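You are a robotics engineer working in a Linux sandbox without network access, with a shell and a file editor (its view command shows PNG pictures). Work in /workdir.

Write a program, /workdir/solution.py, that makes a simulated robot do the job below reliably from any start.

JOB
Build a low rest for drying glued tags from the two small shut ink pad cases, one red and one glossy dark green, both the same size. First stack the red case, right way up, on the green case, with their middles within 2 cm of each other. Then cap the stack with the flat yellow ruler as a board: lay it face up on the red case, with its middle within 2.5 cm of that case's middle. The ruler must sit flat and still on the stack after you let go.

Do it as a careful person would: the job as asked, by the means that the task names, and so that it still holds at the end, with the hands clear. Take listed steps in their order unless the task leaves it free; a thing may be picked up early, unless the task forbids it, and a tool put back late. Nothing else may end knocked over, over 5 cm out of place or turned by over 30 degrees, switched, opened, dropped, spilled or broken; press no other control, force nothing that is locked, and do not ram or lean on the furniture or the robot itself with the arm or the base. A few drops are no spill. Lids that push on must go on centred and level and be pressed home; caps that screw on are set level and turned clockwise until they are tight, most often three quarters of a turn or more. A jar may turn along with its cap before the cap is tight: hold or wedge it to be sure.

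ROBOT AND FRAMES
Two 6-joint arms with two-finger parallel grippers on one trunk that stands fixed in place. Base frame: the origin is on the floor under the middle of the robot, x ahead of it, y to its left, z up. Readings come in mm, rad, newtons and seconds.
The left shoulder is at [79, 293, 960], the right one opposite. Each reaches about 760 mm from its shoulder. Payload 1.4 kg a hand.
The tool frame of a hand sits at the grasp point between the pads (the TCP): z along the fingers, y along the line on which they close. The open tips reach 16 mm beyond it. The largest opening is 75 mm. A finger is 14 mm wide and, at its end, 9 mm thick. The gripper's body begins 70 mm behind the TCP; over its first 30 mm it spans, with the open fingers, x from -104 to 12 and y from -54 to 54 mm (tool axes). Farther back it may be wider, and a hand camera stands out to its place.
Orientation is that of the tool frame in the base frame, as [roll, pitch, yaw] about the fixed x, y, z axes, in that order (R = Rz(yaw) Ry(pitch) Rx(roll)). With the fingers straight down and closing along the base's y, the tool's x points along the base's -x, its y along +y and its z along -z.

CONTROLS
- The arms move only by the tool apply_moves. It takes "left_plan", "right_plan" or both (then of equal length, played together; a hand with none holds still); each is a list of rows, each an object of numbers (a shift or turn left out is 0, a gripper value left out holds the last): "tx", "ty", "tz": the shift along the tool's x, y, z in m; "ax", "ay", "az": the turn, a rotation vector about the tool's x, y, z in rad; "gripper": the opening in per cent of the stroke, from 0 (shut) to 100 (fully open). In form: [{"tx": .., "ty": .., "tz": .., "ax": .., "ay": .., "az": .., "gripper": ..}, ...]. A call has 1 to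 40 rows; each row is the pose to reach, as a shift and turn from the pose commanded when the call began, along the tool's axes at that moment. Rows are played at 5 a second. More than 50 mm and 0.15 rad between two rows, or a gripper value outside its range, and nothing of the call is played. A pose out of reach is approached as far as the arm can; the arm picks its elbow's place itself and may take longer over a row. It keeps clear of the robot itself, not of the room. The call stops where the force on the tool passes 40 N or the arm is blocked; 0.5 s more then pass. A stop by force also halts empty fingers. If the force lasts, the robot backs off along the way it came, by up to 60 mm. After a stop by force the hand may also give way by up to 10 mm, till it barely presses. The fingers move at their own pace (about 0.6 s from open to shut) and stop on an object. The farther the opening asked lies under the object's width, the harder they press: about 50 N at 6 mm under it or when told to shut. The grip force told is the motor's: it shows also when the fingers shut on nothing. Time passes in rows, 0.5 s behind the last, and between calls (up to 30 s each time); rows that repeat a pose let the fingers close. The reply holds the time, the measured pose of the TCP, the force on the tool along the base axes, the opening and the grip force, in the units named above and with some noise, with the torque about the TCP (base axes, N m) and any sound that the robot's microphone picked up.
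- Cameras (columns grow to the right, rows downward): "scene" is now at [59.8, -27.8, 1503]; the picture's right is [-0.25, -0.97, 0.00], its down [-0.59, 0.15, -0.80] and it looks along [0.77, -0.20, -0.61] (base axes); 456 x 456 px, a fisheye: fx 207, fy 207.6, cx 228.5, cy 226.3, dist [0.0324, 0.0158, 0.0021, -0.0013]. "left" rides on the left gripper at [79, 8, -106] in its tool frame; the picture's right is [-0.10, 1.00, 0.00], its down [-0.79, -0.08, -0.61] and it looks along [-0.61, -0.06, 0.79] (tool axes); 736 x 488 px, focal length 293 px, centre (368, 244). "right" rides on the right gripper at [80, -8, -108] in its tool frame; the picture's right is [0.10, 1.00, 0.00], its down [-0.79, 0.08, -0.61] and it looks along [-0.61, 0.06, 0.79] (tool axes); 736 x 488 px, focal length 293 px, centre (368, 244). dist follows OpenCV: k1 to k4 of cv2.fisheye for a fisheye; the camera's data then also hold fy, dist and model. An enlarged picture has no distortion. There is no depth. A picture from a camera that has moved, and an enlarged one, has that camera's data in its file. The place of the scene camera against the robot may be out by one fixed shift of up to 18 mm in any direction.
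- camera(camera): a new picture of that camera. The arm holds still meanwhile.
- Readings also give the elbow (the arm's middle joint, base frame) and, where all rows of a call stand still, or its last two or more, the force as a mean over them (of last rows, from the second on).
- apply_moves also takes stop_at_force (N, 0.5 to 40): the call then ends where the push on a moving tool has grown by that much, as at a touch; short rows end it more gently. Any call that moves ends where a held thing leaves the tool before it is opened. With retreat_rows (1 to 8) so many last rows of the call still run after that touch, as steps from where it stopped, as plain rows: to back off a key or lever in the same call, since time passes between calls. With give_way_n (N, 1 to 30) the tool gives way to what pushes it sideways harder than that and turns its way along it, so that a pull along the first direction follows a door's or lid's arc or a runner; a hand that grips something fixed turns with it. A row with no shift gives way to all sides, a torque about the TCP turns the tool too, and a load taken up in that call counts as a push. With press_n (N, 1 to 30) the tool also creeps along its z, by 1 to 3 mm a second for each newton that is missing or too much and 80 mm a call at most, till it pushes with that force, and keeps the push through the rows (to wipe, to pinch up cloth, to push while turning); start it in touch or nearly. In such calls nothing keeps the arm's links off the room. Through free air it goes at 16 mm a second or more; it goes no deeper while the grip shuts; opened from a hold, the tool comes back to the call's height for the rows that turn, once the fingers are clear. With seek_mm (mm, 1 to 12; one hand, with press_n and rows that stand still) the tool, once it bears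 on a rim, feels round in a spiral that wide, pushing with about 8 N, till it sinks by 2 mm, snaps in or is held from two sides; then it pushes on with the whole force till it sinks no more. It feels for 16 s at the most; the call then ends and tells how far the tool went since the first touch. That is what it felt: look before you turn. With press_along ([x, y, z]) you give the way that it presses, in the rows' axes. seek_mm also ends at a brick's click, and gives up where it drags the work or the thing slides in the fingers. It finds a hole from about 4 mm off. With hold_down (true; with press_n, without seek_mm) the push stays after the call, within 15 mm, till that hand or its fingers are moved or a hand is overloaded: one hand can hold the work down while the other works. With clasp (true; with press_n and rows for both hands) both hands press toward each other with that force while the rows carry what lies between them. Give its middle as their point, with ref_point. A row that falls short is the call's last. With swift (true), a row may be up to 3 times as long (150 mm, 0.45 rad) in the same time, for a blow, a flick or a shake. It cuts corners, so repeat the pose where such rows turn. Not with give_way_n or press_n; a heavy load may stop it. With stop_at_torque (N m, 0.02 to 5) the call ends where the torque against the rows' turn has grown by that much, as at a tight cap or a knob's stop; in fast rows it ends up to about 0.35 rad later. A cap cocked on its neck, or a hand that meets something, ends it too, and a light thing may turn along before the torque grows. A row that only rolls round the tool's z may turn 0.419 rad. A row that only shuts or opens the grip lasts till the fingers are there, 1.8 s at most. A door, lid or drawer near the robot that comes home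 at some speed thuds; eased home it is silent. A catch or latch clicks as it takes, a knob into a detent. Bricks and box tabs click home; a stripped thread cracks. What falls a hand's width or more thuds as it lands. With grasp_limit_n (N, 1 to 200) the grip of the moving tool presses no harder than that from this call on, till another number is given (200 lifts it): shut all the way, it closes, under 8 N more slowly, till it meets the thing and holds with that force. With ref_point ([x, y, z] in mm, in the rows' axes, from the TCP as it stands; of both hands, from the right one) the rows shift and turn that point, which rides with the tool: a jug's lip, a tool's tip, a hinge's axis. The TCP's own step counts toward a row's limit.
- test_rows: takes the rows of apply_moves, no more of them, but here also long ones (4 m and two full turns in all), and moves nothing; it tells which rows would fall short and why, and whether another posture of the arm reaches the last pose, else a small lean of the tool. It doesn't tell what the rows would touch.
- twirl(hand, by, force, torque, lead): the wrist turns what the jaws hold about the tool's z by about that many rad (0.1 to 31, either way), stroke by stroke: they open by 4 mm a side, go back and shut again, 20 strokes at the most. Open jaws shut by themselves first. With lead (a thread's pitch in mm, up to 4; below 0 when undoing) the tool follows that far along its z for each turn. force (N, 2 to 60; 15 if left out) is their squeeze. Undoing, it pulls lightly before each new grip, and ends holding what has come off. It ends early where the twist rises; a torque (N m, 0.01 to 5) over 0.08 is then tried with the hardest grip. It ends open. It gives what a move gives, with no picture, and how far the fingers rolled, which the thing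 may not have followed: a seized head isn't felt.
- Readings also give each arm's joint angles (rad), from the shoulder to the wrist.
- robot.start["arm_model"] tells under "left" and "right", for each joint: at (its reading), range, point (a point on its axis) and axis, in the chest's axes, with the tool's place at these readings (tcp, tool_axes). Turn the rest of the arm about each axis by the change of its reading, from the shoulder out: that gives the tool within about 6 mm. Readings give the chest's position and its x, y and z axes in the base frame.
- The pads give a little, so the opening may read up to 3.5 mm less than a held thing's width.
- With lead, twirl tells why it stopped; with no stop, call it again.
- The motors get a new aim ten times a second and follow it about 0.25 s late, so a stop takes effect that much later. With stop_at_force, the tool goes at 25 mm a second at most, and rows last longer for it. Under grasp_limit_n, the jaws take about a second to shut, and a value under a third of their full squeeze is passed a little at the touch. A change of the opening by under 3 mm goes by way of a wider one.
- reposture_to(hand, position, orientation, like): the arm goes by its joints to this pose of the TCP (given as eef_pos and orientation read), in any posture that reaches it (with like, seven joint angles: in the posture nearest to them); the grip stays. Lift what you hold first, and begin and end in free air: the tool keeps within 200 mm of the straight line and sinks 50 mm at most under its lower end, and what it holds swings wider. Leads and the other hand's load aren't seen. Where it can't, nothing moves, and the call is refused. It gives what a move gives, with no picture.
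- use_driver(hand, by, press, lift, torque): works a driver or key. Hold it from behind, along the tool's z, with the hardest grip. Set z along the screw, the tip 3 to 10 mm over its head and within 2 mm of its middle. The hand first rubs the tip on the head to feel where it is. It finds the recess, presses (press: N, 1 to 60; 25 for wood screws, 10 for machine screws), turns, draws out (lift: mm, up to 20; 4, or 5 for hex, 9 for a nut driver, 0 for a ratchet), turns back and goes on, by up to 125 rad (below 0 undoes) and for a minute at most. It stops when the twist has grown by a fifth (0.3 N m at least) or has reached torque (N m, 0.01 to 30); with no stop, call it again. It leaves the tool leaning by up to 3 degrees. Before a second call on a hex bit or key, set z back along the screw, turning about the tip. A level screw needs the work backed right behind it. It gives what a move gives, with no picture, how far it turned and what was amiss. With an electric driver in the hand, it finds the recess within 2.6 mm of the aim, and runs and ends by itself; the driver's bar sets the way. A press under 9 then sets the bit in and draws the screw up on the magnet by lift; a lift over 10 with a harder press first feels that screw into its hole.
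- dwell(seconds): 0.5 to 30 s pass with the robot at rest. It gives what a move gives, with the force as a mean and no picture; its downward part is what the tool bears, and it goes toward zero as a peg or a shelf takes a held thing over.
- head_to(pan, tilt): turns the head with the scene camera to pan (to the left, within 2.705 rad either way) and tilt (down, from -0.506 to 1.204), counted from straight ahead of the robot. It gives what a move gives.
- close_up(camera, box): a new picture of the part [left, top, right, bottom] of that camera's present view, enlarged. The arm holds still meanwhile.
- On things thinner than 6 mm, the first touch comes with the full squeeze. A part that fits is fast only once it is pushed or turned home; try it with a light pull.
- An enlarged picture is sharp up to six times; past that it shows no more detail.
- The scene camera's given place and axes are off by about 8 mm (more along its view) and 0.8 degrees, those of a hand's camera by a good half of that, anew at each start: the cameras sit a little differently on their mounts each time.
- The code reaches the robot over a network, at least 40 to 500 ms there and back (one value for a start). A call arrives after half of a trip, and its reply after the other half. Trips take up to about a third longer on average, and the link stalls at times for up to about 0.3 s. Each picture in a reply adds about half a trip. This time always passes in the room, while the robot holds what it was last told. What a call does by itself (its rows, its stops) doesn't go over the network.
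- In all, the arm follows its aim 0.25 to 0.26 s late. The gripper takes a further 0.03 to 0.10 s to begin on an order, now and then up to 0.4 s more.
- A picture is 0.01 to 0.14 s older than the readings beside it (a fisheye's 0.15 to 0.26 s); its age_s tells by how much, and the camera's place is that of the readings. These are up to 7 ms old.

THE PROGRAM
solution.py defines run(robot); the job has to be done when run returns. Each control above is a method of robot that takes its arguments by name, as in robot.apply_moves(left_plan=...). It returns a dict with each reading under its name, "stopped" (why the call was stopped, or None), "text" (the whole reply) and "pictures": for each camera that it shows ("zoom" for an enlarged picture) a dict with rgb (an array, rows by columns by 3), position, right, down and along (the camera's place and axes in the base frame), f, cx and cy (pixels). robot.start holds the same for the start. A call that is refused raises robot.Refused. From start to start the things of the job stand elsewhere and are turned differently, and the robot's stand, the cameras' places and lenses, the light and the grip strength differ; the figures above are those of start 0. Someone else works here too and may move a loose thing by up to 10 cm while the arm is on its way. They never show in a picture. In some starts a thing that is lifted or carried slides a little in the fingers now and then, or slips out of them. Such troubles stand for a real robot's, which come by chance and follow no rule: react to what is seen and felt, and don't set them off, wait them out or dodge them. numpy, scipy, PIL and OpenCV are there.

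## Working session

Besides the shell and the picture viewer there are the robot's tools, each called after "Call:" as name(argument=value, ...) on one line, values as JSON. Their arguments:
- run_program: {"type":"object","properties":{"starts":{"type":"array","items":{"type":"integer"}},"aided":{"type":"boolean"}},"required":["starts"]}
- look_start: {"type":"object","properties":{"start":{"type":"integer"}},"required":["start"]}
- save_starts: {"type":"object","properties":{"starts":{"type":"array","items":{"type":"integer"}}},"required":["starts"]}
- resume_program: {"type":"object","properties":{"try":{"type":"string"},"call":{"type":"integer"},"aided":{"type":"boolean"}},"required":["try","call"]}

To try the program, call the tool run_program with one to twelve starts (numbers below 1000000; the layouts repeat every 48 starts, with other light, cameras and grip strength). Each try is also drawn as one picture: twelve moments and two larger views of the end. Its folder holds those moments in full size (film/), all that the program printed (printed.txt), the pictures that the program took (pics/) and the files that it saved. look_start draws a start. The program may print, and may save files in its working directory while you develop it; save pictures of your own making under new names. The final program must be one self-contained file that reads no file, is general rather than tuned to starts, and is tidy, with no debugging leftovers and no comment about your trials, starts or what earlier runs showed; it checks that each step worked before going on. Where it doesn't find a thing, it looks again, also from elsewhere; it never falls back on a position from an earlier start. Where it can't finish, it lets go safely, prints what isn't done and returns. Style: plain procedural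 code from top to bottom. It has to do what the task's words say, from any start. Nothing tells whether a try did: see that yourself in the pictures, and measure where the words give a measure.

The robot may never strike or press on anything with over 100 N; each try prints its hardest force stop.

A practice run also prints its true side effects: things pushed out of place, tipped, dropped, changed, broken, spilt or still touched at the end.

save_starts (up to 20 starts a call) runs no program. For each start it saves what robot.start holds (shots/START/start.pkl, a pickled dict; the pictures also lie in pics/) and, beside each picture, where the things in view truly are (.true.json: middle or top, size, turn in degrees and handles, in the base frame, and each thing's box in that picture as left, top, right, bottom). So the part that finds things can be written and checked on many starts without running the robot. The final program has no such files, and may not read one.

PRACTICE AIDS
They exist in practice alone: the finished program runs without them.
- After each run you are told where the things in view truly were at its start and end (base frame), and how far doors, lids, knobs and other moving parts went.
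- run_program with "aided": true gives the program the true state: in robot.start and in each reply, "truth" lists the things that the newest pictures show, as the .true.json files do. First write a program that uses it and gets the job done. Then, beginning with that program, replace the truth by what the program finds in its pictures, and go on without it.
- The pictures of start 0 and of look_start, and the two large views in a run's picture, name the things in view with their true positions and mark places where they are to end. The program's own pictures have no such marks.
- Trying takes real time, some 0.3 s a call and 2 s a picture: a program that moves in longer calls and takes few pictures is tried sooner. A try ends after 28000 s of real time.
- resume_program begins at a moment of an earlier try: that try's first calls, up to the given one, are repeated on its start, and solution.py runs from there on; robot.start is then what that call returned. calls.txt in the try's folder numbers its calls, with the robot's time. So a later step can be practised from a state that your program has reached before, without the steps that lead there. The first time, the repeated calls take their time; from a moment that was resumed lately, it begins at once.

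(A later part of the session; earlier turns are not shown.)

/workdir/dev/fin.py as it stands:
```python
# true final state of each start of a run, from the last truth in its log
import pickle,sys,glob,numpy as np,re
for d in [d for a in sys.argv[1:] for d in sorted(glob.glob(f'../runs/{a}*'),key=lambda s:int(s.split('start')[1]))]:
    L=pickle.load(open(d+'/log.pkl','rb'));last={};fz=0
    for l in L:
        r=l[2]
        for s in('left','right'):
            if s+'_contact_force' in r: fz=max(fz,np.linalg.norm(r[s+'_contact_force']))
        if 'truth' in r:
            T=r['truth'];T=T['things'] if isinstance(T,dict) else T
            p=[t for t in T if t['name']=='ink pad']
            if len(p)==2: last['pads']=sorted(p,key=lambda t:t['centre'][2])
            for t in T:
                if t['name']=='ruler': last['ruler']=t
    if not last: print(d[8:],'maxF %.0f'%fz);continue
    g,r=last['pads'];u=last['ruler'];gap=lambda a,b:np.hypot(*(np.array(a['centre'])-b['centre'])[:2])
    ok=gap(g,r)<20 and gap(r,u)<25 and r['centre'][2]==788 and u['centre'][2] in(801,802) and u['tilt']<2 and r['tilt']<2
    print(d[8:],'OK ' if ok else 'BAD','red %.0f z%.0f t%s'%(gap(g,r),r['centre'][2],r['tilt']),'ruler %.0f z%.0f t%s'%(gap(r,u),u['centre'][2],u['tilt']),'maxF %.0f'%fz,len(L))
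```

Call:
run_program(starts=[132,180,261,269,256,243,259,88,190,92], aided=true)

```text
start 132: the program ran to its end; ended at 293 s after 199 calls; force stops 0; side effects: none; picture: runs/033_start132/film.png
truly, at the start (base frame, mm): ink pad middle [634.0, -11.0, 768.0], turned -86.0 degrees; ink pad middle [726.0, -68.0, 768.0], turned 73.0 degrees; ruler middle [413.0, 142.0, 761.0], turned 89.0 degrees; card scrap middle [410.0, 361.0, 760.0], turned -31.0 degrees; black card strip middle [529.0, 282.0, 760.0]; patterned paper strip middle [601.0, 245.0, 761.0]; gift tag middle [300.0, 470.0, 760.0], turned 53.0 degrees; corner rounder lever middle [516.0, 510.0, 809.0], turned to -0.0 degrees (shut 0.0, open 16.0); red ink pad lid middle [632.0, -11.0, 778.0], turned to -0.0 degrees (shut 0.0, open 150.0); corner rounder middle [505.0, 499.0, 783.0], turned -45.0 degrees; journal card middle [385.0, 541.0, 760.0], turned -49.0 degrees; corner rounder punch middle [523.0, 516.0, 791.0], slid to -0.0 (shut 0.0, open 7.0); white chenille tie middle [654.0, 393.0, 777.0]; finished flipbook cover middle [668.0, 394.0, 772.0], turned to -0.0 degrees (shut 0.0, open 160.0); finished flipbook middle [677.0, 388.0, 768.0], turned -45.0 degrees; finished flipbook flap middle [694.0, 382.0, 770.0], turned to -0.0 degrees (shut -8.0, open 150.0)
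truly, at the end (base frame, mm): ink pad middle [727.0, -69.0, 788.0], turned -163.0 degrees; ink pad middle [726.0, -68.0, 768.0], turned 73.0 degrees; ruler middle [730.0, -71.0, 801.0], turned 27.0 degrees; journal card middle [321.0, 612.0, 760.0], turned -40.0 degrees; gift tag middle [240.0, 523.0, 760.0], turned 40.0 degrees; gift tag middle [191.0, 587.0, 760.0], turned 57.0 degrees; journal card middle [247.0, 672.0, 760.0], turned -52.0 degrees; gift tag middle [300.0, 470.0, 760.0], turned 53.0 degrees; journal card middle [385.0, 541.0, 760.0], turned -49.0 degrees; rubber stamp middle [413.0, 683.0, 773.0], turned -50.0 degrees; rubber stamp middle [466.0, 630.0, 773.0], turned -41.0 degrees; corner rounder lever middle [516.0, 510.0, 809.0], turned to -0.0 degrees (shut 0.0, open 16.0); pencil middle [364.0, 810.0, 764.0], turned 47.0 degrees; pencil middle [332.0, 827.0, 764.0], turned 43.0 degrees; corner rounder middle [505.0, 499.0, 783.0], turned -45.0 degrees; card scrap middle [410.0, 361.0, 760.0], turned -31.0 degrees
truly, parts that move: corner rounder lever turns from 0 (shut) to 16 (open) degrees: -0 at the start, -0 to -0 on the way, -0 at the end; red ink pad lid turns from 0 (shut) to 150 (open) degrees: -0 at the start, -0 to 0.1 on the way, -0 at the end; corner rounder punch slides from 0 (shut) to 7 (open) mm: -0 at the start, -0 to -0 on the way, -0 at the end; finished flipbook cover turns from 0 (shut) to 160 (open) degrees: -0 at the start, -0 to -0 on the way, -0 at the end; finished flipbook flap turns from -8 (shut) to 150 (open) degrees: -0 at the start, -0 to -0 on the way, -0 at the end; green ink pad lid turns from 0 (shut) to 150 (open) degrees: -0 at the start, -0 to -0 on the way, -0 at the end; punch pliers handle turns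 from 0 (shut) to 19 (open) degrees: -0 at the start, -0 to -0 on the way, -0 at the end; closure flap turns from 0 (shut) to 178 (open) degrees: 163 at the start, 163 to 163 on the way, 163 at the end
The red case lies on the green one, and the ruler on top.

start 180: the program ran to its end; ended at 271 s after 176 calls; force stops 0; side effects: none; picture: runs/033_start180/film.png
truly, at the start (base frame, mm): ink pad middle [634.0, -11.0, 768.0], turned -86.0 degrees; ink pad middle [726.0, -69.0, 768.0], turned 73.0 degrees; ruler middle [413.0, 141.0, 761.0], turned 89.0 degrees; card scrap middle [410.0, 361.0, 760.0], turned -31.0 degrees; black card strip middle [529.0, 282.0, 760.0]; patterned paper strip middle [601.0, 245.0, 761.0]; gift tag middle [301.0, 470.0, 760.0], turned 53.0 degrees; corner rounder lever middle [517.0, 510.0, 809.0], turned to -0.0 degrees (shut 0.0, open 16.0); corner rounder middle [506.0, 499.0, 783.0], turned -45.0 degrees; white chenille tie middle [654.0, 393.0, 777.0]; corner rounder punch middle [523.0, 516.0, 791.0], slid to -0.0 (shut 0.0, open 7.0); journal card middle [385.0, 541.0, 760.0], turned -49.0 degrees; finished flipbook cover middle [668.0, 394.0, 772.0], turned to -0.0 degrees (shut 0.0, open 160.0); finished flipbook middle [677.0, 387.0, 768.0], turned -45.0 degrees; finished flipbook flap middle [695.0, 381.0, 770.0], turned to -0.0 degrees (shut -8.0, open 150.0); red ink pad lid middle [632.0, -11.0, 778.0], turned to -0.0 degrees (shut 0.0, open 150.0)
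truly, at the end (base frame, mm): ink pad middle [711.0, -87.0, 788.0], turned -161.0 degrees; ink pad middle [705.0, -91.0, 768.0], turned 73.0 degrees; ruler middle [714.0, -89.0, 801.0], turned 24.0 degrees; gift tag middle [191.0, 587.0, 760.0], turned 57.0 degrees; gift tag middle [240.0, 523.0, 760.0], turned 40.0 degrees; journal card middle [322.0, 612.0, 760.0], turned -40.0 degrees; journal card middle [247.0, 672.0, 760.0], turned -52.0 degrees; gift tag middle [301.0, 470.0, 760.0], turned 53.0 degrees; journal card middle [385.0, 541.0, 760.0], turned -49.0 degrees; rubber stamp middle [414.0, 682.0, 773.0], turned -50.0 degrees; rubber stamp middle [467.0, 629.0, 773.0], turned -41.0 degrees; corner rounder lever middle [517.0, 510.0, 809.0], turned to -0.0 degrees (shut 0.0, open 16.0); pencil middle [364.0, 810.0, 764.0], turned 47.0 degrees; pencil middle [332.0, 827.0, 764.0], turned 43.0 degrees; corner rounder middle [506.0, 499.0, 783.0], turned -45.0 degrees; card scrap middle [410.0, 361.0, 760.0], turned -31.0 degrees
truly, parts that move: corner rounder lever turns from 0 (shut) to 16 (open) degrees: -0 at the start, -0 to -0 on the way, -0 at the end; corner rounder punch slides from 0 (shut) to 7 (open) mm: -0 at the start, -0 to -0 on the way, -0 at the end; finished flipbook cover turns from 0 (shut) to 160 (open) degrees: -0 at the start, -0 to -0 on the way, -0 at the end; finished flipbook flap turns from -8 (shut) to 150 (open) degrees: -0 at the start, -0 to -0 on the way, -0 at the end; red ink pad lid turns from 0 (shut) to 150 (open) degrees: -0 at the start, -0 to 0.7 on the way, -0 at the end; green ink pad lid turns from 0 (shut) to 150 (open) degrees: -0 at the start, -0 to -0 on the way, -0 at the end; punch pliers handle turns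 from 0 (shut) to 19 (open) degrees: -0 at the start, -0 to -0 on the way, -0 at the end; closure flap turns from 0 (shut) to 178 (open) degrees: 163 at the start, 163 to 163 on the way, 163 at the end
The red case lies on the green one, and the ruler on top.

start 261: the program ran to its end; ended at 209 s after 163 calls; force stops 0; side effects: none; picture: runs/033_start261/film.png
truly, at the start (base frame, mm): ink pad middle [611.0, 57.0, 768.0], turned -67.0 degrees; ink pad middle [709.0, -120.0, 768.0], turned 155.0 degrees; ruler middle [499.0, 153.0, 761.0], turned -139.0 degrees; red ink pad lid middle [609.0, 56.0, 778.0], turned to -0.0 degrees (shut 0.0, open 150.0); card scrap middle [445.0, 396.0, 760.0], turned -31.0 degrees; green ink pad lid middle [710.0, -118.0, 778.0], turned to -0.0 degrees (shut 0.0, open 150.0); black card strip middle [564.0, 317.0, 760.0]; gift tag middle [336.0, 506.0, 760.0], turned 53.0 degrees; patterned paper strip middle [637.0, 280.0, 761.0]
truly, at the end (base frame, mm): ink pad middle [713.0, -118.0, 788.0], turned -165.0 degrees; ink pad middle [709.0, -120.0, 768.0], turned 155.0 degrees; ruler middle [711.0, -119.0, 801.0], turned -159.0 degrees; gift tag middle [276.0, 559.0, 760.0], turned 40.0 degrees; gift tag middle [226.0, 622.0, 760.0], turned 57.0 degrees; gift tag middle [336.0, 506.0, 760.0], turned 53.0 degrees; journal card middle [357.0, 647.0, 760.0], turned -40.0 degrees; journal card middle [283.0, 707.0, 760.0], turned -52.0 degrees; journal card middle [421.0, 576.0, 760.0], turned -49.0 degrees; rubber stamp middle [449.0, 718.0, 773.0], turned -50.0 degrees; rubber stamp middle [502.0, 665.0, 773.0], turned -41.0 degrees; card scrap middle [445.0, 396.0, 760.0], turned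 -31.0 degrees; corner rounder lever middle [552.0, 545.0, 809.0], turned to -0.0 degrees (shut 0.0, open 16.0); corner rounder middle [541.0, 534.0, 783.0], turned -45.0 degrees; pencil middle [368.0, 863.0, 764.0], turned 43.0 degrees
truly, parts that move: red ink pad lid turns from 0 (shut) to 150 (open) degrees: -0 at the start, -0 to -0 on the way, -0 at the end; green ink pad lid turns from 0 (shut) to 150 (open) degrees: -0 at the start, -0 to -0 on the way, -0 at the end; corner rounder lever turns from 0 (shut) to 16 (open) degrees: -0 at the start, -0 to -0 on the way, -0 at the end; punch pliers handle turns from 0 (shut) to 19 (open) degrees: -0 at the start, -0 to -0 on the way, -0 at the end; finished flipbook cover turns from 0 (shut) to 160 (open) degrees: -0 at the start, -0 to -0 on the way, -0 at the end; finished flipbook flap turns from -8 (shut) to 150 (open) degrees: -0 at the start, -0 to -0 on the way, -0 at the end; closure flap turns from 0 (shut) to 178 (open) degrees: 163 at the start, 163 to 163 on the way, 163 at the end
The red case lies on the green one, and the ruler on top.

start 269: the program ran to its end; ended at 298 s after 217 calls; force stops 0; side effects: none; picture: runs/033_start269/film.png
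truly, at the start (base frame, mm): ink pad middle [657.0, 47.0, 768.0], turned 166.0 degrees; ink pad middle [641.0, -163.0, 768.0], turned -150.0 degrees; ruler middle [503.0, 88.0, 761.0], turned -115.0 degrees; card scrap middle [481.0, 361.0, 760.0], turned -31.0 degrees; black card strip middle [599.0, 282.0, 760.0]; green ink pad lid middle [640.0, -162.0, 778.0], turned to -0.0 degrees (shut 0.0, open 150.0); red ink pad lid middle [657.0, 49.0, 778.0], turned to -0.0 degrees (shut 0.0, open 150.0); patterned paper strip middle [672.0, 245.0, 761.0]; gift tag middle [371.0, 470.0, 760.0], turned 53.0 degrees; journal card middle [456.0, 541.0, 760.0], turned -49.0 degrees; white chenille tie middle [699.0, 383.0, 763.0]; corner rounder lever middle [587.0, 510.0, 809.0], turned to -0.0 degrees (shut 0.0, open 16.0)
truly, at the end (base frame, mm): ink pad middle [642.0, -162.0, 788.0], turned 171.0 degrees; ink pad middle [641.0, -163.0, 768.0], turned -150.0 degrees; ruler middle [643.0, -162.0, 801.0], turned -155.0 degrees; gift tag middle [262.0, 587.0, 760.0], turned 57.0 degrees; gift tag middle [311.0, 523.0, 760.0], turned 40.0 degrees; journal card middle [318.0, 672.0, 760.0], turned -52.0 degrees; journal card middle [392.0, 612.0, 760.0], turned -40.0 degrees; gift tag middle [371.0, 470.0, 760.0], turned 53.0 degrees; journal card middle [456.0, 541.0, 760.0], turned -49.0 degrees; rubber stamp middle [484.0, 682.0, 773.0], turned -50.0 degrees; pencil middle [403.0, 827.0, 764.0], turned 43.0 degrees; rubber stamp middle [537.0, 629.0, 773.0], turned -41.0 degrees; pencil middle [435.0, 810.0, 764.0], turned 47.0 degrees; card scrap middle [481.0, 361.0, 760.0], turned -31.0 degrees; corner rounder lever middle [587.0, 510.0, 809.0], turned to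 -0.0 degrees (shut 0.0, open 16.0); corner rounder middle [576.0, 499.0, 783.0], turned -45.0 degrees
truly, parts that move: green ink pad lid turns from 0 (shut) to 150 (open) degrees: -0 at the start, -0 to -0 on the way, -0 at the end; red ink pad lid turns from 0 (shut) to 150 (open) degrees: -0 at the start, -0 to -0 on the way, -0 at the end; corner rounder lever turns from 0 (shut) to 16 (open) degrees: -0 at the start, -0 to -0 on the way, -0 at the end; corner rounder punch slides from 0 (shut) to 7 (open) mm: -0 at the start, -0 to -0 on the way, -0 at the end; punch pliers handle turns from 0 (shut) to 19 (open) degrees: -0 at the start, -0 to -0 on the way, -0 at the end; finished flipbook cover turns from 0 (shut) to 160 (open) degrees: -0 at the start, -0 to -0 on the way, -0 at the end; finished flipbook flap turns from -8 (shut) to 150 (open) degrees: -0 at the start, -0 to -0 on the way, -0 at the end; closure flap turns from 0 (shut) to 178 (open) degrees: 163 at the start, 163 to 163 on the way, 163 at the end
The red case lies on the green one, and the ruler on top.

start 256: the program ran to its end; ended at 165 s after 117 calls; force stops 0; side effects: none; picture: runs/033_start256/film.png
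truly, at the start (base frame, mm): ink pad middle [555.0, -77.0, 768.0], turned 25.0 degrees; ink pad middle [759.0, -141.0, 768.0], turned -128.0 degrees; ruler middle [382.0, 105.0, 761.0], turned -127.0 degrees; black card strip middle [529.0, 282.0, 760.0]; card scrap middle [410.0, 361.0, 760.0], turned -31.0 degrees; red ink pad lid middle [556.0, -79.0, 778.0], turned to -0.0 degrees (shut 0.0, open 150.0); patterned paper strip middle [601.0, 245.0, 761.0]; white chenille tie middle [628.0, 383.0, 763.0]; white chenille tie middle [654.0, 393.0, 777.0]; corner rounder lever middle [517.0, 510.0, 809.0], turned to -0.0 degrees (shut 0.0, open 16.0); finished flipbook cover middle [668.0, 394.0, 772.0], turned to -0.0 degrees (shut 0.0, open 160.0); corner rounder middle [506.0, 499.0, 783.0], turned -45.0 degrees; finished flipbook middle [677.0, 387.0, 768.0], turned -45.0 degrees; finished flipbook flap middle [695.0, 381.0, 770.0], turned to -0.0 degrees (shut -8.0, open 150.0)
truly, at the end (base frame, mm): ink pad middle [765.0, -141.0, 788.0], turned 12.0 degrees; ink pad middle [759.0, -141.0, 768.0], turned -128.0 degrees; ruler middle [772.0, -144.0, 801.0], turned -163.0 degrees; gift tag middle [240.0, 523.0, 760.0], turned 40.0 degrees; gift tag middle [191.0, 587.0, 760.0], turned 57.0 degrees; journal card middle [322.0, 612.0, 760.0], turned -40.0 degrees; journal card middle [247.0, 672.0, 760.0], turned -52.0 degrees; gift tag middle [301.0, 470.0, 760.0], turned 53.0 degrees; journal card middle [385.0, 541.0, 760.0], turned -49.0 degrees; rubber stamp middle [414.0, 682.0, 773.0], turned -50.0 degrees; rubber stamp middle [467.0, 629.0, 773.0], turned -41.0 degrees; corner rounder lever middle [517.0, 510.0, 809.0], turned to -0.0 degrees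 (shut 0.0, open 16.0); card scrap middle [410.0, 361.0, 760.0], turned -31.0 degrees; pencil middle [364.0, 810.0, 764.0], turned 47.0 degrees; corner rounder middle [506.0, 499.0, 783.0], turned -45.0 degrees; pencil middle [332.0, 827.0, 764.0], turned 43.0 degrees
truly, parts that move: red ink pad lid turns from 0 (shut) to 150 (open) degrees: -0 at the start, -0 to 0.1 on the way, -0 at the end; corner rounder lever turns from 0 (shut) to 16 (open) degrees: -0 at the start, -0 to -0 on the way, -0 at the end; finished flipbook cover turns from 0 (shut) to 160 (open) degrees: -0 at the start, -0 to -0 on the way, -0 at the end; finished flipbook flap turns from -8 (shut) to 150 (open) degrees: -0 at the start, -0 to -0 on the way, -0 at the end; green ink pad lid turns from 0 (shut) to 150 (open) degrees: -0 at the start, -0 to -0 on the way, -0 at the end; corner rounder punch slides from 0 (shut) to 7 (open) mm: -0 at the start, -0 to -0 on the way, -0 at the end; punch pliers handle turns from 0 (shut) to 19 (open) degrees: -0 at the start, -0 to -0 on the way, -0 at the end
The red case lies on the green one, and the ruler on top.

start 243: the program ran to its end; ended at 195 s after 115 calls; force stops 0; side effects: none; picture: runs/033_start243/film.png
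truly, at the start (base frame, mm): ink pad middle [532.0, 43.0, 768.0], turned -100.0 degrees; ink pad middle [679.0, -49.0, 768.0], turned -104.0 degrees; ruler middle [378.0, 271.0, 761.0], turned -52.0 degrees; card scrap middle [410.0, 431.0, 760.0], turned -31.0 degrees; black card strip middle [529.0, 352.0, 760.0]; patterned paper strip middle [601.0, 316.0, 761.0]; red ink pad lid middle [530.0, 43.0, 778.0], turned to -0.0 degrees (shut 0.0, open 150.0); corner rounder lever middle [517.0, 580.0, 809.0], turned to -0.0 degrees (shut 0.0, open 16.0); corner rounder middle [506.0, 569.0, 783.0], turned -45.0 degrees; journal card middle [385.0, 612.0, 760.0], turned -49.0 degrees; finished flipbook middle [677.0, 458.0, 768.0], turned -45.0 degrees; gift tag middle [240.0, 594.0, 760.0], turned 40.0 degrees; journal card middle [322.0, 682.0, 760.0], turned -40.0 degrees
truly, at the end (base frame, mm): ink pad middle [680.0, -50.0, 788.0], turned -154.0 degrees; ink pad middle [679.0, -50.0, 768.0], turned -104.0 degrees; ruler middle [682.0, -55.0, 801.0], turned -33.0 degrees; gift tag middle [240.0, 594.0, 760.0], turned 40.0 degrees; gift tag middle [301.0, 541.0, 760.0], turned 53.0 degrees; gift tag middle [191.0, 658.0, 760.0], turned 57.0 degrees; journal card middle [322.0, 682.0, 760.0], turned -40.0 degrees; journal card middle [385.0, 612.0, 760.0], turned -49.0 degrees; journal card middle [247.0, 742.0, 760.0], turned -52.0 degrees; card scrap middle [410.0, 431.0, 760.0], turned -31.0 degrees; rubber stamp middle [414.0, 753.0, 773.0], turned -50.0 degrees; corner rounder lever middle [517.0, 580.0, 809.0], turned to -0.0 degrees (shut 0.0, open 16.0); rubber stamp middle [467.0, 700.0, 773.0], turned -41.0 degrees; corner rounder middle [506.0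, 569.0, 783.0], turned -45.0 degrees; pencil middle [364.0, 880.0, 764.0], turned 47.0 degrees
truly, parts that move: red ink pad lid turns from 0 (shut) to 150 (open) degrees: -0 at the start, -0 to -0 on the way, -0 at the end; corner rounder lever turns from 0 (shut) to 16 (open) degrees: -0 at the start, -0 to -0 on the way, -0 at the end; green ink pad lid turns from 0 (shut) to 150 (open) degrees: -0 at the start, -0 to -0 on the way, -0 at the end; corner rounder punch slides from 0 (shut) to 7 (open) mm: -0 at the start, -0 to -0 on the way, -0 at the end; punch pliers handle turns from 0 (shut) to 19 (open) degrees: -0 at the start, -0 to -0 on the way, -0 at the end; finished flipbook cover turns from 0 (shut) to 160 (open) degrees: -0 at the start, -0 to -0 on the way, -0 at the end; white flipbook page turns from 0 (shut) to 125 (open) degrees: -0 at the start, -0 to -0 on the way, -0 at the end; closure flap turns from 0 (shut) to 178 (open) degrees: 163 at the start, 163 to 163 on the way, 163 at the end
The red case lies on the green one, and the ruler on top.

start 259: the program ran to its end; ended at 280 s after 181 calls; force stops 0; side effects: none; picture: runs/033_start259/film.png
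truly, at the start (base frame, mm): ink pad middle [302.0, 36.0, 768.0], turned -117.0 degrees; ink pad middle [591.0, -25.0, 768.0], turned -151.0 degrees; ruler middle [368.0, 177.0, 761.0], turned -62.0 degrees; red ink pad lid middle [300.0, 37.0, 778.0], turned to -0.0 degrees (shut 0.0, open 150.0); black card strip middle [458.0, 282.0, 760.0]; card scrap middle [339.0, 361.0, 760.0], turned -31.0 degrees; patterned paper strip middle [531.0, 245.0, 761.0]; gift tag middle [230.0, 470.0, 760.0], turned 53.0 degrees; green ink pad lid middle [590.0, -23.0, 778.0], turned to -0.0 degrees (shut 0.0, open 150.0); corner rounder lever middle [446.0, 510.0, 809.0], turned to -0.0 degrees (shut 0.0, open 16.0); white chenille tie middle [584.0, 393.0, 777.0]; corner rounder middle [435.0, 499.0, 783.0], turned -45.0 degrees; corner rounder punch middle [452.0, 516.0, 791.0], slid to -0.0 (shut 0.0, open 7.0); finished flipbook cover middle [597.0, 394.0, 772.0], turned to -0.0 degrees (shut 0.0, open 160.0); journal card middle [314.0, 541.0, 760.0], turned -49.0 degrees; finished flipbook middle [606.0, 388.0, 768.0], turned -45.0 degrees
truly, at the end (base frame, mm): ink pad middle [593.0, -25.0, 788.0], turned -147.0 degrees; ink pad middle [591.0, -25.0, 768.0], turned -151.0 degrees; ruler middle [594.0, -24.0, 801.0], turned -51.0 degrees; journal card middle [251.0, 612.0, 760.0], turned -40.0 degrees; journal card middle [314.0, 541.0, 760.0], turned -49.0 degrees; gift tag middle [169.0, 523.0, 760.0], turned 40.0 degrees; gift tag middle [230.0, 470.0, 760.0], turned 53.0 degrees; rubber stamp middle [343.0, 682.0, 773.0], turned -50.0 degrees; journal card middle [177.0, 672.0, 760.0], turned -52.0 degrees; rubber stamp middle [396.0, 629.0, 773.0], turned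 -41.0 degrees; corner rounder lever middle [446.0, 510.0, 809.0], turned to -0.0 degrees (shut 0.0, open 16.0); corner rounder middle [435.0, 499.0, 783.0], turned -45.0 degrees; pencil middle [293.0, 810.0, 764.0], turned 47.0 degrees; card scrap middle [339.0, 361.0, 760.0], turned -31.0 degrees; embosser lever middle [577.0, 641.0, 834.0], turned to -0.0 degrees (shut 0.0, open 28.0); paper tape roll middle [477.0, 831.0, 767.0], turned -45.0 degrees
truly, parts that move: red ink pad lid turns from 0 (shut) to 150 (open) degrees: -0 at the start, -0 to -0 on the way, -0 at the end; green ink pad lid turns from 0 (shut) to 150 (open) degrees: -0 at the start, -0 to -0 on the way, -0 at the end; corner rounder lever turns from 0 (shut) to 16 (open) degrees: -0 at the start, -0 to -0 on the way, -0 at the end; corner rounder punch slides from 0 (shut) to 7 (open) mm: -0 at the start, -0 to -0 on the way, -0 at the end; finished flipbook cover turns from 0 (shut) to 160 (open) degrees: -0 at the start, -0 to -0 on the way, -0 at the end; embosser lever turns from 0 (shut) to 28 (open) degrees: -0 at the start, -0 to -0 on the way, -0 at the end; upper embosser die slides from 0 (shut) to 8 (open) mm: -0 at the start, -0 to -0 on the way, -0 at the end; punch pliers handle turns from 0 (shut) to 19 (open) degrees: -0 at the start, -0 to -0 on the way, -0 at the end
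The red case lies on the green one, and the ruler on top.

start 88: the program ran to its end; ended at 208 s after 166 calls; force stops 0; side effects: none; picture: runs/033_start88/film.png
truly, at the start (base frame, mm): ink pad middle [383.0, -18.0, 768.0], turned 76.0 degrees; ink pad middle [735.0, -132.0, 768.0], turned -61.0 degrees; ruler middle [448.0, 183.0, 761.0], turned -60.0 degrees; red ink pad lid middle [385.0, -19.0, 778.0], turned to -0.0 degrees (shut 0.0, open 150.0); black card strip middle [529.0, 282.0, 760.0]; card scrap middle [410.0, 361.0, 760.0], turned -31.0 degrees; patterned paper strip middle [601.0, 245.0, 761.0]; gift tag middle [301.0, 470.0, 760.0], turned 53.0 degrees; white chenille tie middle [628.0, 383.0, 763.0]; white chenille tie middle [654.0, 393.0, 777.0]; corner rounder lever middle [517.0, 510.0, 809.0], turned to -0.0 degrees (shut 0.0, open 16.0); corner rounder middle [506.0, 499.0, 783.0], turned -45.0 degrees; finished flipbook cover middle [668.0, 394.0, 772.0], turned to -0.0 degrees (shut 0.0, open 160.0); finished flipbook middle [677.0, 387.0, 768.0], turned -45.0 degrees; finished flipbook flap middle [695.0, 381.0, 770.0], turned to -0.0 degrees (shut -8.0, open 150.0)
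truly, at the end (base frame, mm): ink pad middle [742.0, -130.0, 788.0], turned 15.0 degrees; ink pad middle [735.0, -132.0, 768.0], turned -61.0 degrees; ruler middle [748.0, -132.0, 801.0], turned -165.0 degrees; gift tag middle [240.0, 523.0, 760.0], turned 40.0 degrees; gift tag middle [191.0, 587.0, 760.0], turned 57.0 degrees; journal card middle [322.0, 612.0, 760.0], turned -40.0 degrees; journal card middle [247.0, 672.0, 760.0], turned -52.0 degrees; gift tag middle [301.0, 470.0, 760.0], turned 53.0 degrees; journal card middle [385.0, 541.0, 760.0], turned -49.0 degrees; rubber stamp middle [414.0, 682.0, 773.0], turned -50.0 degrees; rubber stamp middle [467.0, 629.0, 773.0], turned -41.0 degrees; corner rounder lever middle [517.0, 510.0, 809.0], turned to -0.0 degrees (shut 0.0, open 16.0); card scrap middle [410.0, 361.0, 760.0], turned -31.0 degrees; pencil middle [364.0, 810.0, 764.0], turned 47.0 degrees; pencil middle [332.0, 827.0, 764.0], turned 43.0 degrees; corner rounder middle [506.0, 499.0, 783.0], turned -45.0 degrees
truly, parts that move: red ink pad lid turns from 0 (shut) to 150 (open) degrees: -0 at the start, -0 to -0 on the way, -0 at the end; corner rounder lever turns from 0 (shut) to 16 (open) degrees: -0 at the start, -0 to -0 on the way, -0 at the end; finished flipbook cover turns from 0 (shut) to 160 (open) degrees: -0 at the start, -0 to -0 on the way, -0 at the end; finished flipbook flap turns from -8 (shut) to 150 (open) degrees: -0 at the start, -0 to -0 on the way, -0 at the end; green ink pad lid turns from 0 (shut) to 150 (open) degrees: -0 at the start, -0 to -0 on the way, -0 at the end; punch pliers handle turns from 0 (shut) to 19 (open) degrees: -0 at the start, -0 to -0 on the way, -0 at the end; closure flap turns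 from 0 (shut) to 178 (open) degrees: 163 at the start, 163 to 163 on the way, 163 at the end; corner rounder punch slides from 0 (shut) to 7 (open) mm: -0 at the start, -0 to -0 on the way, -0 at the end
The red case lies on the green one, and the ruler on top.

start 190: the program ran to its end; ended at 295 s after 207 calls; force stops 0; side effects: none; picture: runs/033_start190/film.png
truly, at the start (base frame, mm): ink pad middle [350.0, -408.0, 768.0], turned 28.0 degrees; ink pad middle [496.0, -586.0, 768.0], turned -83.0 degrees; ruler middle [462.0, -98.0, 761.0], turned -68.0 degrees; red ink pad lid middle [351.0, -410.0, 778.0], turned to -0.0 degrees (shut 0.0, open 150.0); green ink pad lid middle [494.0, -586.0, 778.0], turned to -0.0 degrees (shut 0.0, open 150.0); card scrap middle [595.0, 15.0, 760.0], turned -76.0 degrees; black card strip middle [623.0, -125.0, 760.0]; gift tag middle [595.0, 170.0, 760.0], turned 8.0 degrees
truly, at the end (base frame, mm): ink pad middle [499.0, -590.0, 788.0], turned 13.0 degrees; ink pad middle [496.0, -586.0, 768.0], turned -83.0 degrees; ruler middle [497.0, -591.0, 801.0], turned -158.0 degrees; red ink pad lid middle [499.0, -592.0, 798.0], turned to -0.0 degrees (shut 0.0, open 150.0); green ink pad lid middle [494.0, -586.0, 778.0], turned to -0.0 degrees (shut 0.0, open 150.0); backing card middle [615.0, -675.0, 760.0], turned -84.0 degrees
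truly, parts that move: red ink pad lid turns from 0 (shut) to 150 (open) degrees: -0 at the start, -0 to -0 on the way, -0 at the end; green ink pad lid turns from 0 (shut) to 150 (open) degrees: -0 at the start, -0 to -0 on the way, -0 at the end; punch pliers handle turns from 0 (shut) to 19 (open) degrees: -0 at the start, -0 to -0 on the way, -0 at the end; closure flap turns from 0 (shut) to 178 (open) degrees: 163 at the start, 163 to 163 on the way, 163 at the end; black flipbook cover turns from 0 (shut) to 178 (open) degrees: -0 at the start, -0 to -0 on the way, -0 at the end; red envelope flap turns from 0 (shut) to 175 (open) degrees: 7 at the start, 7 to 7 on the way, 7 at the end; corner rounder lever turns from 0 (shut) to 16 (open) degrees: -0 at the start, -0 to -0 on the way, -0 at the end; corner rounder punch slides from 0 (shut) to 7 (open) mm: -0 at the start, -0 to -0 on the way, -0 at the end
The red case lies on the green one, and the ruler on top.

start 92: the program ran to its end; ended at 146 s after 112 calls; force stops 0; side effects: none; picture: runs/033_start92/film.png
truly, at the start (base frame, mm): ink pad middle [414.0, -95.0, 768.0], turned 82.0 degrees; ink pad middle [553.0, 4.0, 768.0], turned -118.0 degrees; ruler middle [321.0, 68.0, 761.0], turned 69.0 degrees; red ink pad lid middle [416.0, -96.0, 778.0], turned to -0.0 degrees (shut 0.0, open 150.0); black card strip middle [458.0, 282.0, 760.0]; card scrap middle [339.0, 361.0, 760.0], turned -31.0 degrees; green ink pad lid middle [551.0, 5.0, 778.0], turned to -0.0 degrees (shut 0.0, open 150.0); patterned paper strip middle [531.0, 245.0, 761.0]; gift tag middle [230.0, 470.0, 760.0], turned 53.0 degrees; white chenille tie middle [557.0, 383.0, 763.0]; corner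 rounder lever middle [446.0, 510.0, 809.0], turned to -0.0 degrees (shut 0.0, open 16.0); white chenille tie middle [584.0, 393.0, 777.0]
truly, at the end (base frame, mm): ink pad middle [554.0, 4.0, 788.0], turned 47.0 degrees; ink pad middle [554.0, 4.0, 768.0], turned -117.0 degrees; ruler middle [552.0, 1.0, 801.0], turned 58.0 degrees; journal card middle [251.0, 612.0, 760.0], turned -40.0 degrees; journal card middle [315.0, 541.0, 760.0], turned -49.0 degrees; gift tag middle [170.0, 523.0, 760.0], turned 40.0 degrees; gift tag middle [230.0, 470.0, 760.0], turned 53.0 degrees; rubber stamp middle [343.0, 682.0, 773.0], turned -50.0 degrees; rubber stamp middle [396.0, 629.0, 773.0], turned -41.0 degrees; corner rounder lever middle [446.0, 510.0, 809.0], turned to -0.0 degrees (shut 0.0, open 16.0); corner rounder middle [435.0, 499.0, 783.0], turned -45.0 degrees; card scrap middle [339.0, 361.0, 760.0], turned -31.0 degrees; embosser lever middle [578.0, 641.0, 834.0], turned to -0.0 degrees (shut 0.0, open 28.0); paper tape roll middle [477.0, 831.0, 767.0], turned -45.0 degrees; upper embosser die middle [595.0, 659.0, 789.0], slid to -0.0 (shut 0.0, open 8.0); snowflake embosser middle [598.0, 661.0, 789.0], turned -45.0 degrees
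truly, parts that move: red ink pad lid turns from 0 (shut) to 150 (open) degrees: -0 at the start, -0 to -0 on the way, -0 at the end; green ink pad lid turns from 0 (shut) to 150 (open) degrees: -0 at the start, -0 to -0 on the way, -0 at the end; corner rounder lever turns from 0 (shut) to 16 (open) degrees: -0 at the start, -0 to -0 on the way, -0 at the end; embosser lever turns from 0 (shut) to 28 (open) degrees: -0 at the start, -0 to -0 on the way, -0 at the end; upper embosser die slides from 0 (shut) to 8 (open) mm: -0 at the start, -0 to -0 on the way, -0 at the end; corner rounder punch slides from 0 (shut) to 7 (open) mm: -0 at the start, -0 to -0 on the way, -0 at the end; punch pliers handle turns from 0 (shut) to 19 (open) degrees: -0 at the start, -0 to -0 on the way, -0 at the end
The red case lies on the green one, and the ruler on top.
```

```bash
cd /workdir/dev; python fin.py 033; for d in ../runs/033_*; do echo == $d; grep -E 'False  |LOST|RESET|skew -?[1-9]|hold False|loose|inf' $d/notes.txt | grep -v -E '^\[([0-9]|1[0-2])\] look scene' | sed 's/ err .*//' | cut -c1-110 | head -14; done
```

```text
033_start88 OK  red 7 z788 t0 ruler 6 z801 t0 maxF 12 167
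033_start92 OK  red 0 z788 t0 ruler 4 z801 t0 maxF 9 113
033_start132 OK  red 1 z788 t0 ruler 4 z801 t0 maxF 15 200
033_start180 OK  red 7 z788 t0 ruler 4 z801 t0 maxF 13 177
033_start190 OK  red 5 z788 t0 ruler 2 z801 t0 maxF 10 208
033_start243 OK  red 1 z788 t0 ruler 5 z801 t0 maxF 14 116
033_start256 OK  red 6 z788 t0 ruler 8 z801 t0 maxF 15 118
033_start259 OK  red 2 z788 t0 ruler 1 z801 t0 maxF 15 182
033_start261 OK  red 4 z788 t0 ruler 2 z801 t0 maxF 15 164
033_start269 OK  red 1 z788 t0 ruler 1 z801 t0 maxF 14 218
== ../runs/033_start132
[9] plan right cost 7.5 tilt 50 back 4 skew -10 final True goal [699.7 -85.  780. ] 22
[18] plan left cost 13.0 tilt 50 back 4 skew 10 final False goal [500.  -36.5 760. ] 90
[22] plan left cost 15.4 tilt 50 back 8 skew 14 final False goal [500.  -76.5 760. ] 90
[43] AIM RESET 47.51 False
[43] LOST 0.10
[177] look right red False   
== ../runs/033_start180
[9] plan right cost 8.4 tilt 50 back 4 skew -14 final True goal [709. -94. 780.] 22
[18] plan left cost 14.4 tilt 50 back 4 skew 14 final False goal [500. -41. 760.] 90
[22] plan left cost 15.7 tilt 50 back 8 skew 14 final False goal [500. -81. 760.] 90
[39] AIM RESET 45.80 False
[39] LOST 0.00
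[67] AIM RESET 44.72 False
[67] LOST 0.00
[153] look right red False   
== ../runs/033_start190
[90] AIM RESET 28.74 False
[90] LOST 0.00
[150] AIM RESET 68.78 False
[150] LOST 0.30
== ../runs/033_start243
[88] look left red False   
== ../runs/033_start256
[89] look right red False   
== ../runs/033_start259
[85] plan left cost 3.4 tilt 17 back 13 skew 3 final False goal [380.  -21.4 760. ] 120
[86] AIM RESET 92.37 False
[86] LOST 0.20
[118] plan left cost 0.0 tilt 44 back 12 skew 1 final True goal [581.  -30.1 800. ] 123
[119] AIM RESET 88.43 False
[119] LOST 0.00
[152] plan left cost 0.1 tilt 41 back 12 skew -1 final True goal [581.9 -29.4 800. ] 128
== ../runs/033_start261
[141] look right red False   
== ../runs/033_start269
[84] hold False [ 0. -0.  0.] [-0. -0. -0.] red sunk inf
[84] NOTE loose inf
[137] hold False [0. 0. 0.] [-0. -0. -0.] red sunk inf
[188] plan right cost 0.2 tilt 36 back 11 skew 1 final True goal [ 644.9 -168.   800. ] 26
[190] plan right cost 0.1 tilt 36 back 11 skew 1 final True goal [ 646.  -168.8  800. ] 26
== ../runs/033_start88
[85] plan left cost 4.4 tilt 10 back 8 skew 1 final False goal [380.  149.5 760. ] 120
[139] look right red False   
== ../runs/033_start92
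```

```bash
cd /workdir; grep -E 'truth|LOST|plan|down|width' runs/033_start180/notes.txt | sed -n '8,50p' | sed 's/\.0,/,/g; s/\.0\]/]/g; s/ | ruler.*//' | cut -c1-130; echo; grep -E '^\[(7[0-9]|8[0-9]|9[0-9]|10[0-5]|13[5-8])\]' runs/033_start269/notes.txt | grep -v -E 'lower|rise|face' | sed 's/\.0,/,/g; s/\.0\]/]/g; s/ | ruler.*//; s/ err .*//' | cut -c1-130
```

```text
[31]    truth ink p [634, -11, 768] -86.0 0 | ink p [726, -69, 768] 73.0 0
[31] down False True [ 1.  -4.3  3.3] [-5.3 -0.3  1.2]
[32] width 55.60
[33]    truth ink p [638, -17, 771] -73.0 1 | ink p [726, -69, 768] 73.0 0
[38]    truth ink p [645, -20, 829] -73.0 2 | ink p [726, -69, 768] 73.0 0
[38] plan left cost 6.8 tilt 52 back 18 skew 0 final False goal [ 500. -121.  760.] 90
[39] LOST 0.00
[47] plan right cost 3.4 tilt 50 back 22 skew 0 final True goal [708.4 -92.2 780. ] 22
[50]    truth ink p [541, -76, 768] -85.0 0 | ink p [726, -69, 768] 73.0 0
[50] plan right cost 3.2 tilt 50 back 22 skew 0 final True goal [707.8 -92.7 780. ] 21
[52]    truth ink p [541, -76, 768] -85.0 0 | ink p [726, -69, 768] 73.0 0
[59]    truth ink p [541, -76, 768] -85.0 0 | ink p [726, -69, 768] 73.0 0
[59] down False True [3.2 0.3 1.1] [-0.9 -3.2 -0.7]
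[60] width 55.00
[61]    truth ink p [537, -75, 768] -85.0 0 | ink p [726, -69, 768] 73.0 0
[66]    truth ink p [537, -75, 801] -85.0 1 | ink p [726, -69, 768] 73.0 0
[66] plan right cost 1.4 tilt 48 back 22 skew 0 final True goal [705.5 -99.7 780. ] 21
[67] LOST 0.00
[74] plan right cost 3.1 tilt 50 back 22 skew 0 final True goal [707.5 -94.3 780. ] 17
[76]    truth ink p [633, -58, 768] 159.0 0 | ink p [726, -69, 768] 73.0 0
[76] plan right cost 3.0 tilt 50 back 22 skew 0 final True goal [706.2 -92.6 780. ] 17
[78]    truth ink p [633, -58, 768] 159.0 0 | ink p [705, -91, 768] 73.0 0
[87]    truth ink p [633, -58, 768] 159.0 0 | ink p [705, -91, 768] 73.0 0
[87] down False True [ 2.1  0.4 -0.5] [-0.8  1.1  1.7]
[88] width 55.40
[89]    truth ink p [633, -59, 768] 160.0 0 | ink p [705, -91, 768] 73.0 0
[94]    truth ink p [634, -57, 806] 160.0 0 | ink p [705, -91, 768] 73.0 0
[94] plan right cost 2.7 tilt 46 back 21 skew 0 final True goal [702.4 -93.8 780. ] 17
[96]    truth ink p [707, -151, 835] -162.0 4 | ink p [705, -91, 768] 73.0 0
[96] plan right cost 0.3 tilt 46 back 21 skew 0 final True goal [ 689.9 -114.4  780. ] 18
[98]    truth ink p [708, -90, 807] -160.0 5 | ink p [705, -91, 768] 73.0 0
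[109] down True [-3.  -1.3 -4. ]
[111]    truth ink p [712, -88, 790] -161.0 3 | ink p [705, -91, 768] 73.0 0
[118]    truth ink p [711, -87, 788] -161.0 0 | ink p [705, -91, 768] 73.0 0
[125] plan right cost 1.5 tilt 47 back 36 skew 0 final True goal [ 693.1 -112.3  800. ] 24
[128]    truth ink p [711, -87, 788] -161.0 0 | ink p [705, -91, 768] 73.0 0
[128] plan right cost 1.5 tilt 47 back 36 skew 0 final True goal [ 693.1 -112.3  800. ] 24
[130]    truth ink p [711, -87, 788] -161.0 0 | ink p [705, -91, 768] 73.0 0
[141]    truth ink p [711, -87, 788] -161.0 0 | ink p [705, -91, 768] 73.0 0
[142] down True True [ 0.1  0.  -0.6] [ 0.4 -0.1  0.4]
[143] width 32.70
[144]    truth ink p [711, -87, 788] -161.0 0 | ink p [705, -91, 768] 73.0 0
[149]    truth ink p [711, -87, 788] -161.0 0 | ink p [705, -91, 768] 73.0 0

[75]    truth ink p [579, -47, 768] 165.0 0 | ink p [641, -163, 768] -150.0 0
[75] look right red True [582.2 -51.4 760. ] 165 moved [ 0.3 -0. ] 0.2 
[75] down False True [-1.3  0.7  0.5] [ 0.8  0.3 -1.2]
[76] width 55.00
[77]    truth ink p [579, -48, 768] 165.0 0 | ink p [641, -163, 768] -150.0 0
[77] hold True [-1.6 -0.   0.6] [-0.  -0.1  0. ] red sunk -0.6
[82]    truth ink p [578, -48, 805] 165.0 0 | ink p [641, -163, 768] -150.0 0
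[82] hold True [0.4 0.  0.1] [-0. -0. -0.] red sunk -0.1
[82] plan right cost 0.1 tilt 40 back -0 skew -0 final True goal [ 645.1 -168.2  780. ] 170
[84]    truth ink p [636, -164, 826] 169.0 1 | ink p [641, -163, 768] -150.0 0
[84] hold False [ 0. -0.  0.] [-0. -0. -0.] red sunk inf
[84] look right green True [ 645.5 -168.9  760. ] 30 moved [-0.1 -0.8] 0.2 
[84] NOTE loose inf
[84] plan right cost 4.5 tilt 40 back -0 skew -0 final False goal [582.2 -51.4 760. ] 165
[86]    truth ink p [578, -46, 791] 166.0 0 | ink p [641, -163, 768] -150.0 0
[86] hold True [-0.1 -0.   0. ] [-0. -0. -0.] red sunk -0.1
[97] down True [-2.9 -0.5 -0.9]
[99]    truth ink p [581, -46, 769] 165.0 1 | ink p [641, -163, 768] -150.0 0
[99] hold True [-0.4  0.  -0.1] [-0.   0.1  0. ] red sunk -0.0
[135]    truth ink p [631, -166, 819] 170.0 2 | ink p [641, -163, 768] -150.0 0
[135] hold True [ 0.1  0.  -0.1] [ 0.  -0.3 -0. ] red sunk -0.1
[135] look right green True [ 645.3 -168.6  760. ] 30 moved [-0.1 -0.5] 0.2 
[135] plan right cost 0.0 tilt 40 back -0 skew -0 final True goal [ 645.3 -168.6  780. ] 170
[137]    truth ink p [641, -163, 813] 170.0 0 | ink p [641, -163, 768] -150.0 0
[137] hold False [0. 0. 0.] [-0. -0. -0.] red sunk inf
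[137] look right green True [ 644.9 -169.4  760. ] 30 moved [-0.7 -0.4] 0.0 
```

```bash
cd /workdir/dev; ls; cat final.py; cat mk.sh; wc -l p*.py; ls /workdir | tail -30
```

```text
acc.py
ba.pkl
ba.py
ba2.py
bad.pkl
bak27
bak28
base.py
ch.py
cov.py
dbg.py
e1.py
e2.py
e3.py
e4.py
e5.py
e6.py
e7.py
e8.py
e9.py
edge.py
edge2.py
ef.py
em.py
ends.py
face.py
far.py
fe.py
feas.py
fin.py
final.py
fit_005_start0.pkl
fit_005_start12.pkl
fm.pkl
fm.py
fm2.py
fr.py
hr.py
hv.py
ims.pkl
kin.py
last.py
lay.pkl
look.py
low.py
mc.py
mer.pkl
mer.py
mk.sh
moves.py
mv.py
n.sh
ov.py
p1_geometry.py
p2_old.py
p2_old.txt
p2_vision.py
p3_motion.py
p4_plan.py
p5_job.py
pk.pkl
pk.py
pl.py
rc.py
rc2.py
reach.py
reg.py
replay.py
s.sh
show.py
sub.py
t.py
t1.py
tb.py
two.sh
v1.py
vp.py
wrap.py
import re,ast,sys
src=''.join(open(f).read() for f in('p1_geometry.py','p2_vision.py','p3_motion.py','p4_plan.py','p5_job.py'))
out=''.join(l for l in src.splitlines(True) if not re.match(r'\s*(if loose: )?note\(|\s*thing\.dbg',l))
assert 'note(' not in out and 'dbg' not in out and 'truth' not in out
open(sys.argv[1] if len(sys.argv)>1 else '../solution.py','w').write(out)
t=ast.parse(out)
loads={n.id for n in ast.walk(t) if isinstance(n,ast.Name) and isinstance(n.ctx,ast.Load)}
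for n in t.body:
    if isinstance(n,ast.FunctionDef):
        if n.name not in loads and n.name!='run': print('unused def',n.name)
        ld={m.id for m in ast.walk(n) if isinstance(m,ast.Name) and isinstance(m.ctx,ast.Load)}
        for m in ast.walk(n):
            if isinstance(m,ast.Name) and isinstance(m.ctx,ast.Store) and m.id not in ld and m.id!='_': print('unused local',n.name,m.id)
            if isinstance(m,ast.arg) and m.arg not in ld: print('unused arg',n.name,m.arg)
    if isinstance(n,ast.Assign):
        for m in ast.walk(n):
            if isinstance(m,ast.Name) and isinstance(m.ctx,ast.Store) and m.id not in loads: print('unused',m.id)
st={n.attr for n in ast.walk(t) if isinstance(n,ast.Attribute) and isinstance(n.ctx,ast.Store)}
print('attrs never read',st-{n.attr for n in ast.walk(t) if isinstance(n,ast.Attribute) and isinstance(n.ctx,ast.Load)})
L=out.splitlines();print(len(L),'lines;',sum(len(l)>120 for l in L),'over 120')
#!/bin/bash
cd /workdir/dev; cat p1_geometry.py p2_vision.py p3_motion.py "$@" > ../solution.py
   196 p1_geometry.py
   600 p2_old.py
   615 p2_vision.py
   209 p3_motion.py
   183 p4_plan.py
   301 p5_job.py
    20 pk.py
    31 pl.py
  2155 total
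dev
pics
runs
shots
solution.py
start0
summ.py
```

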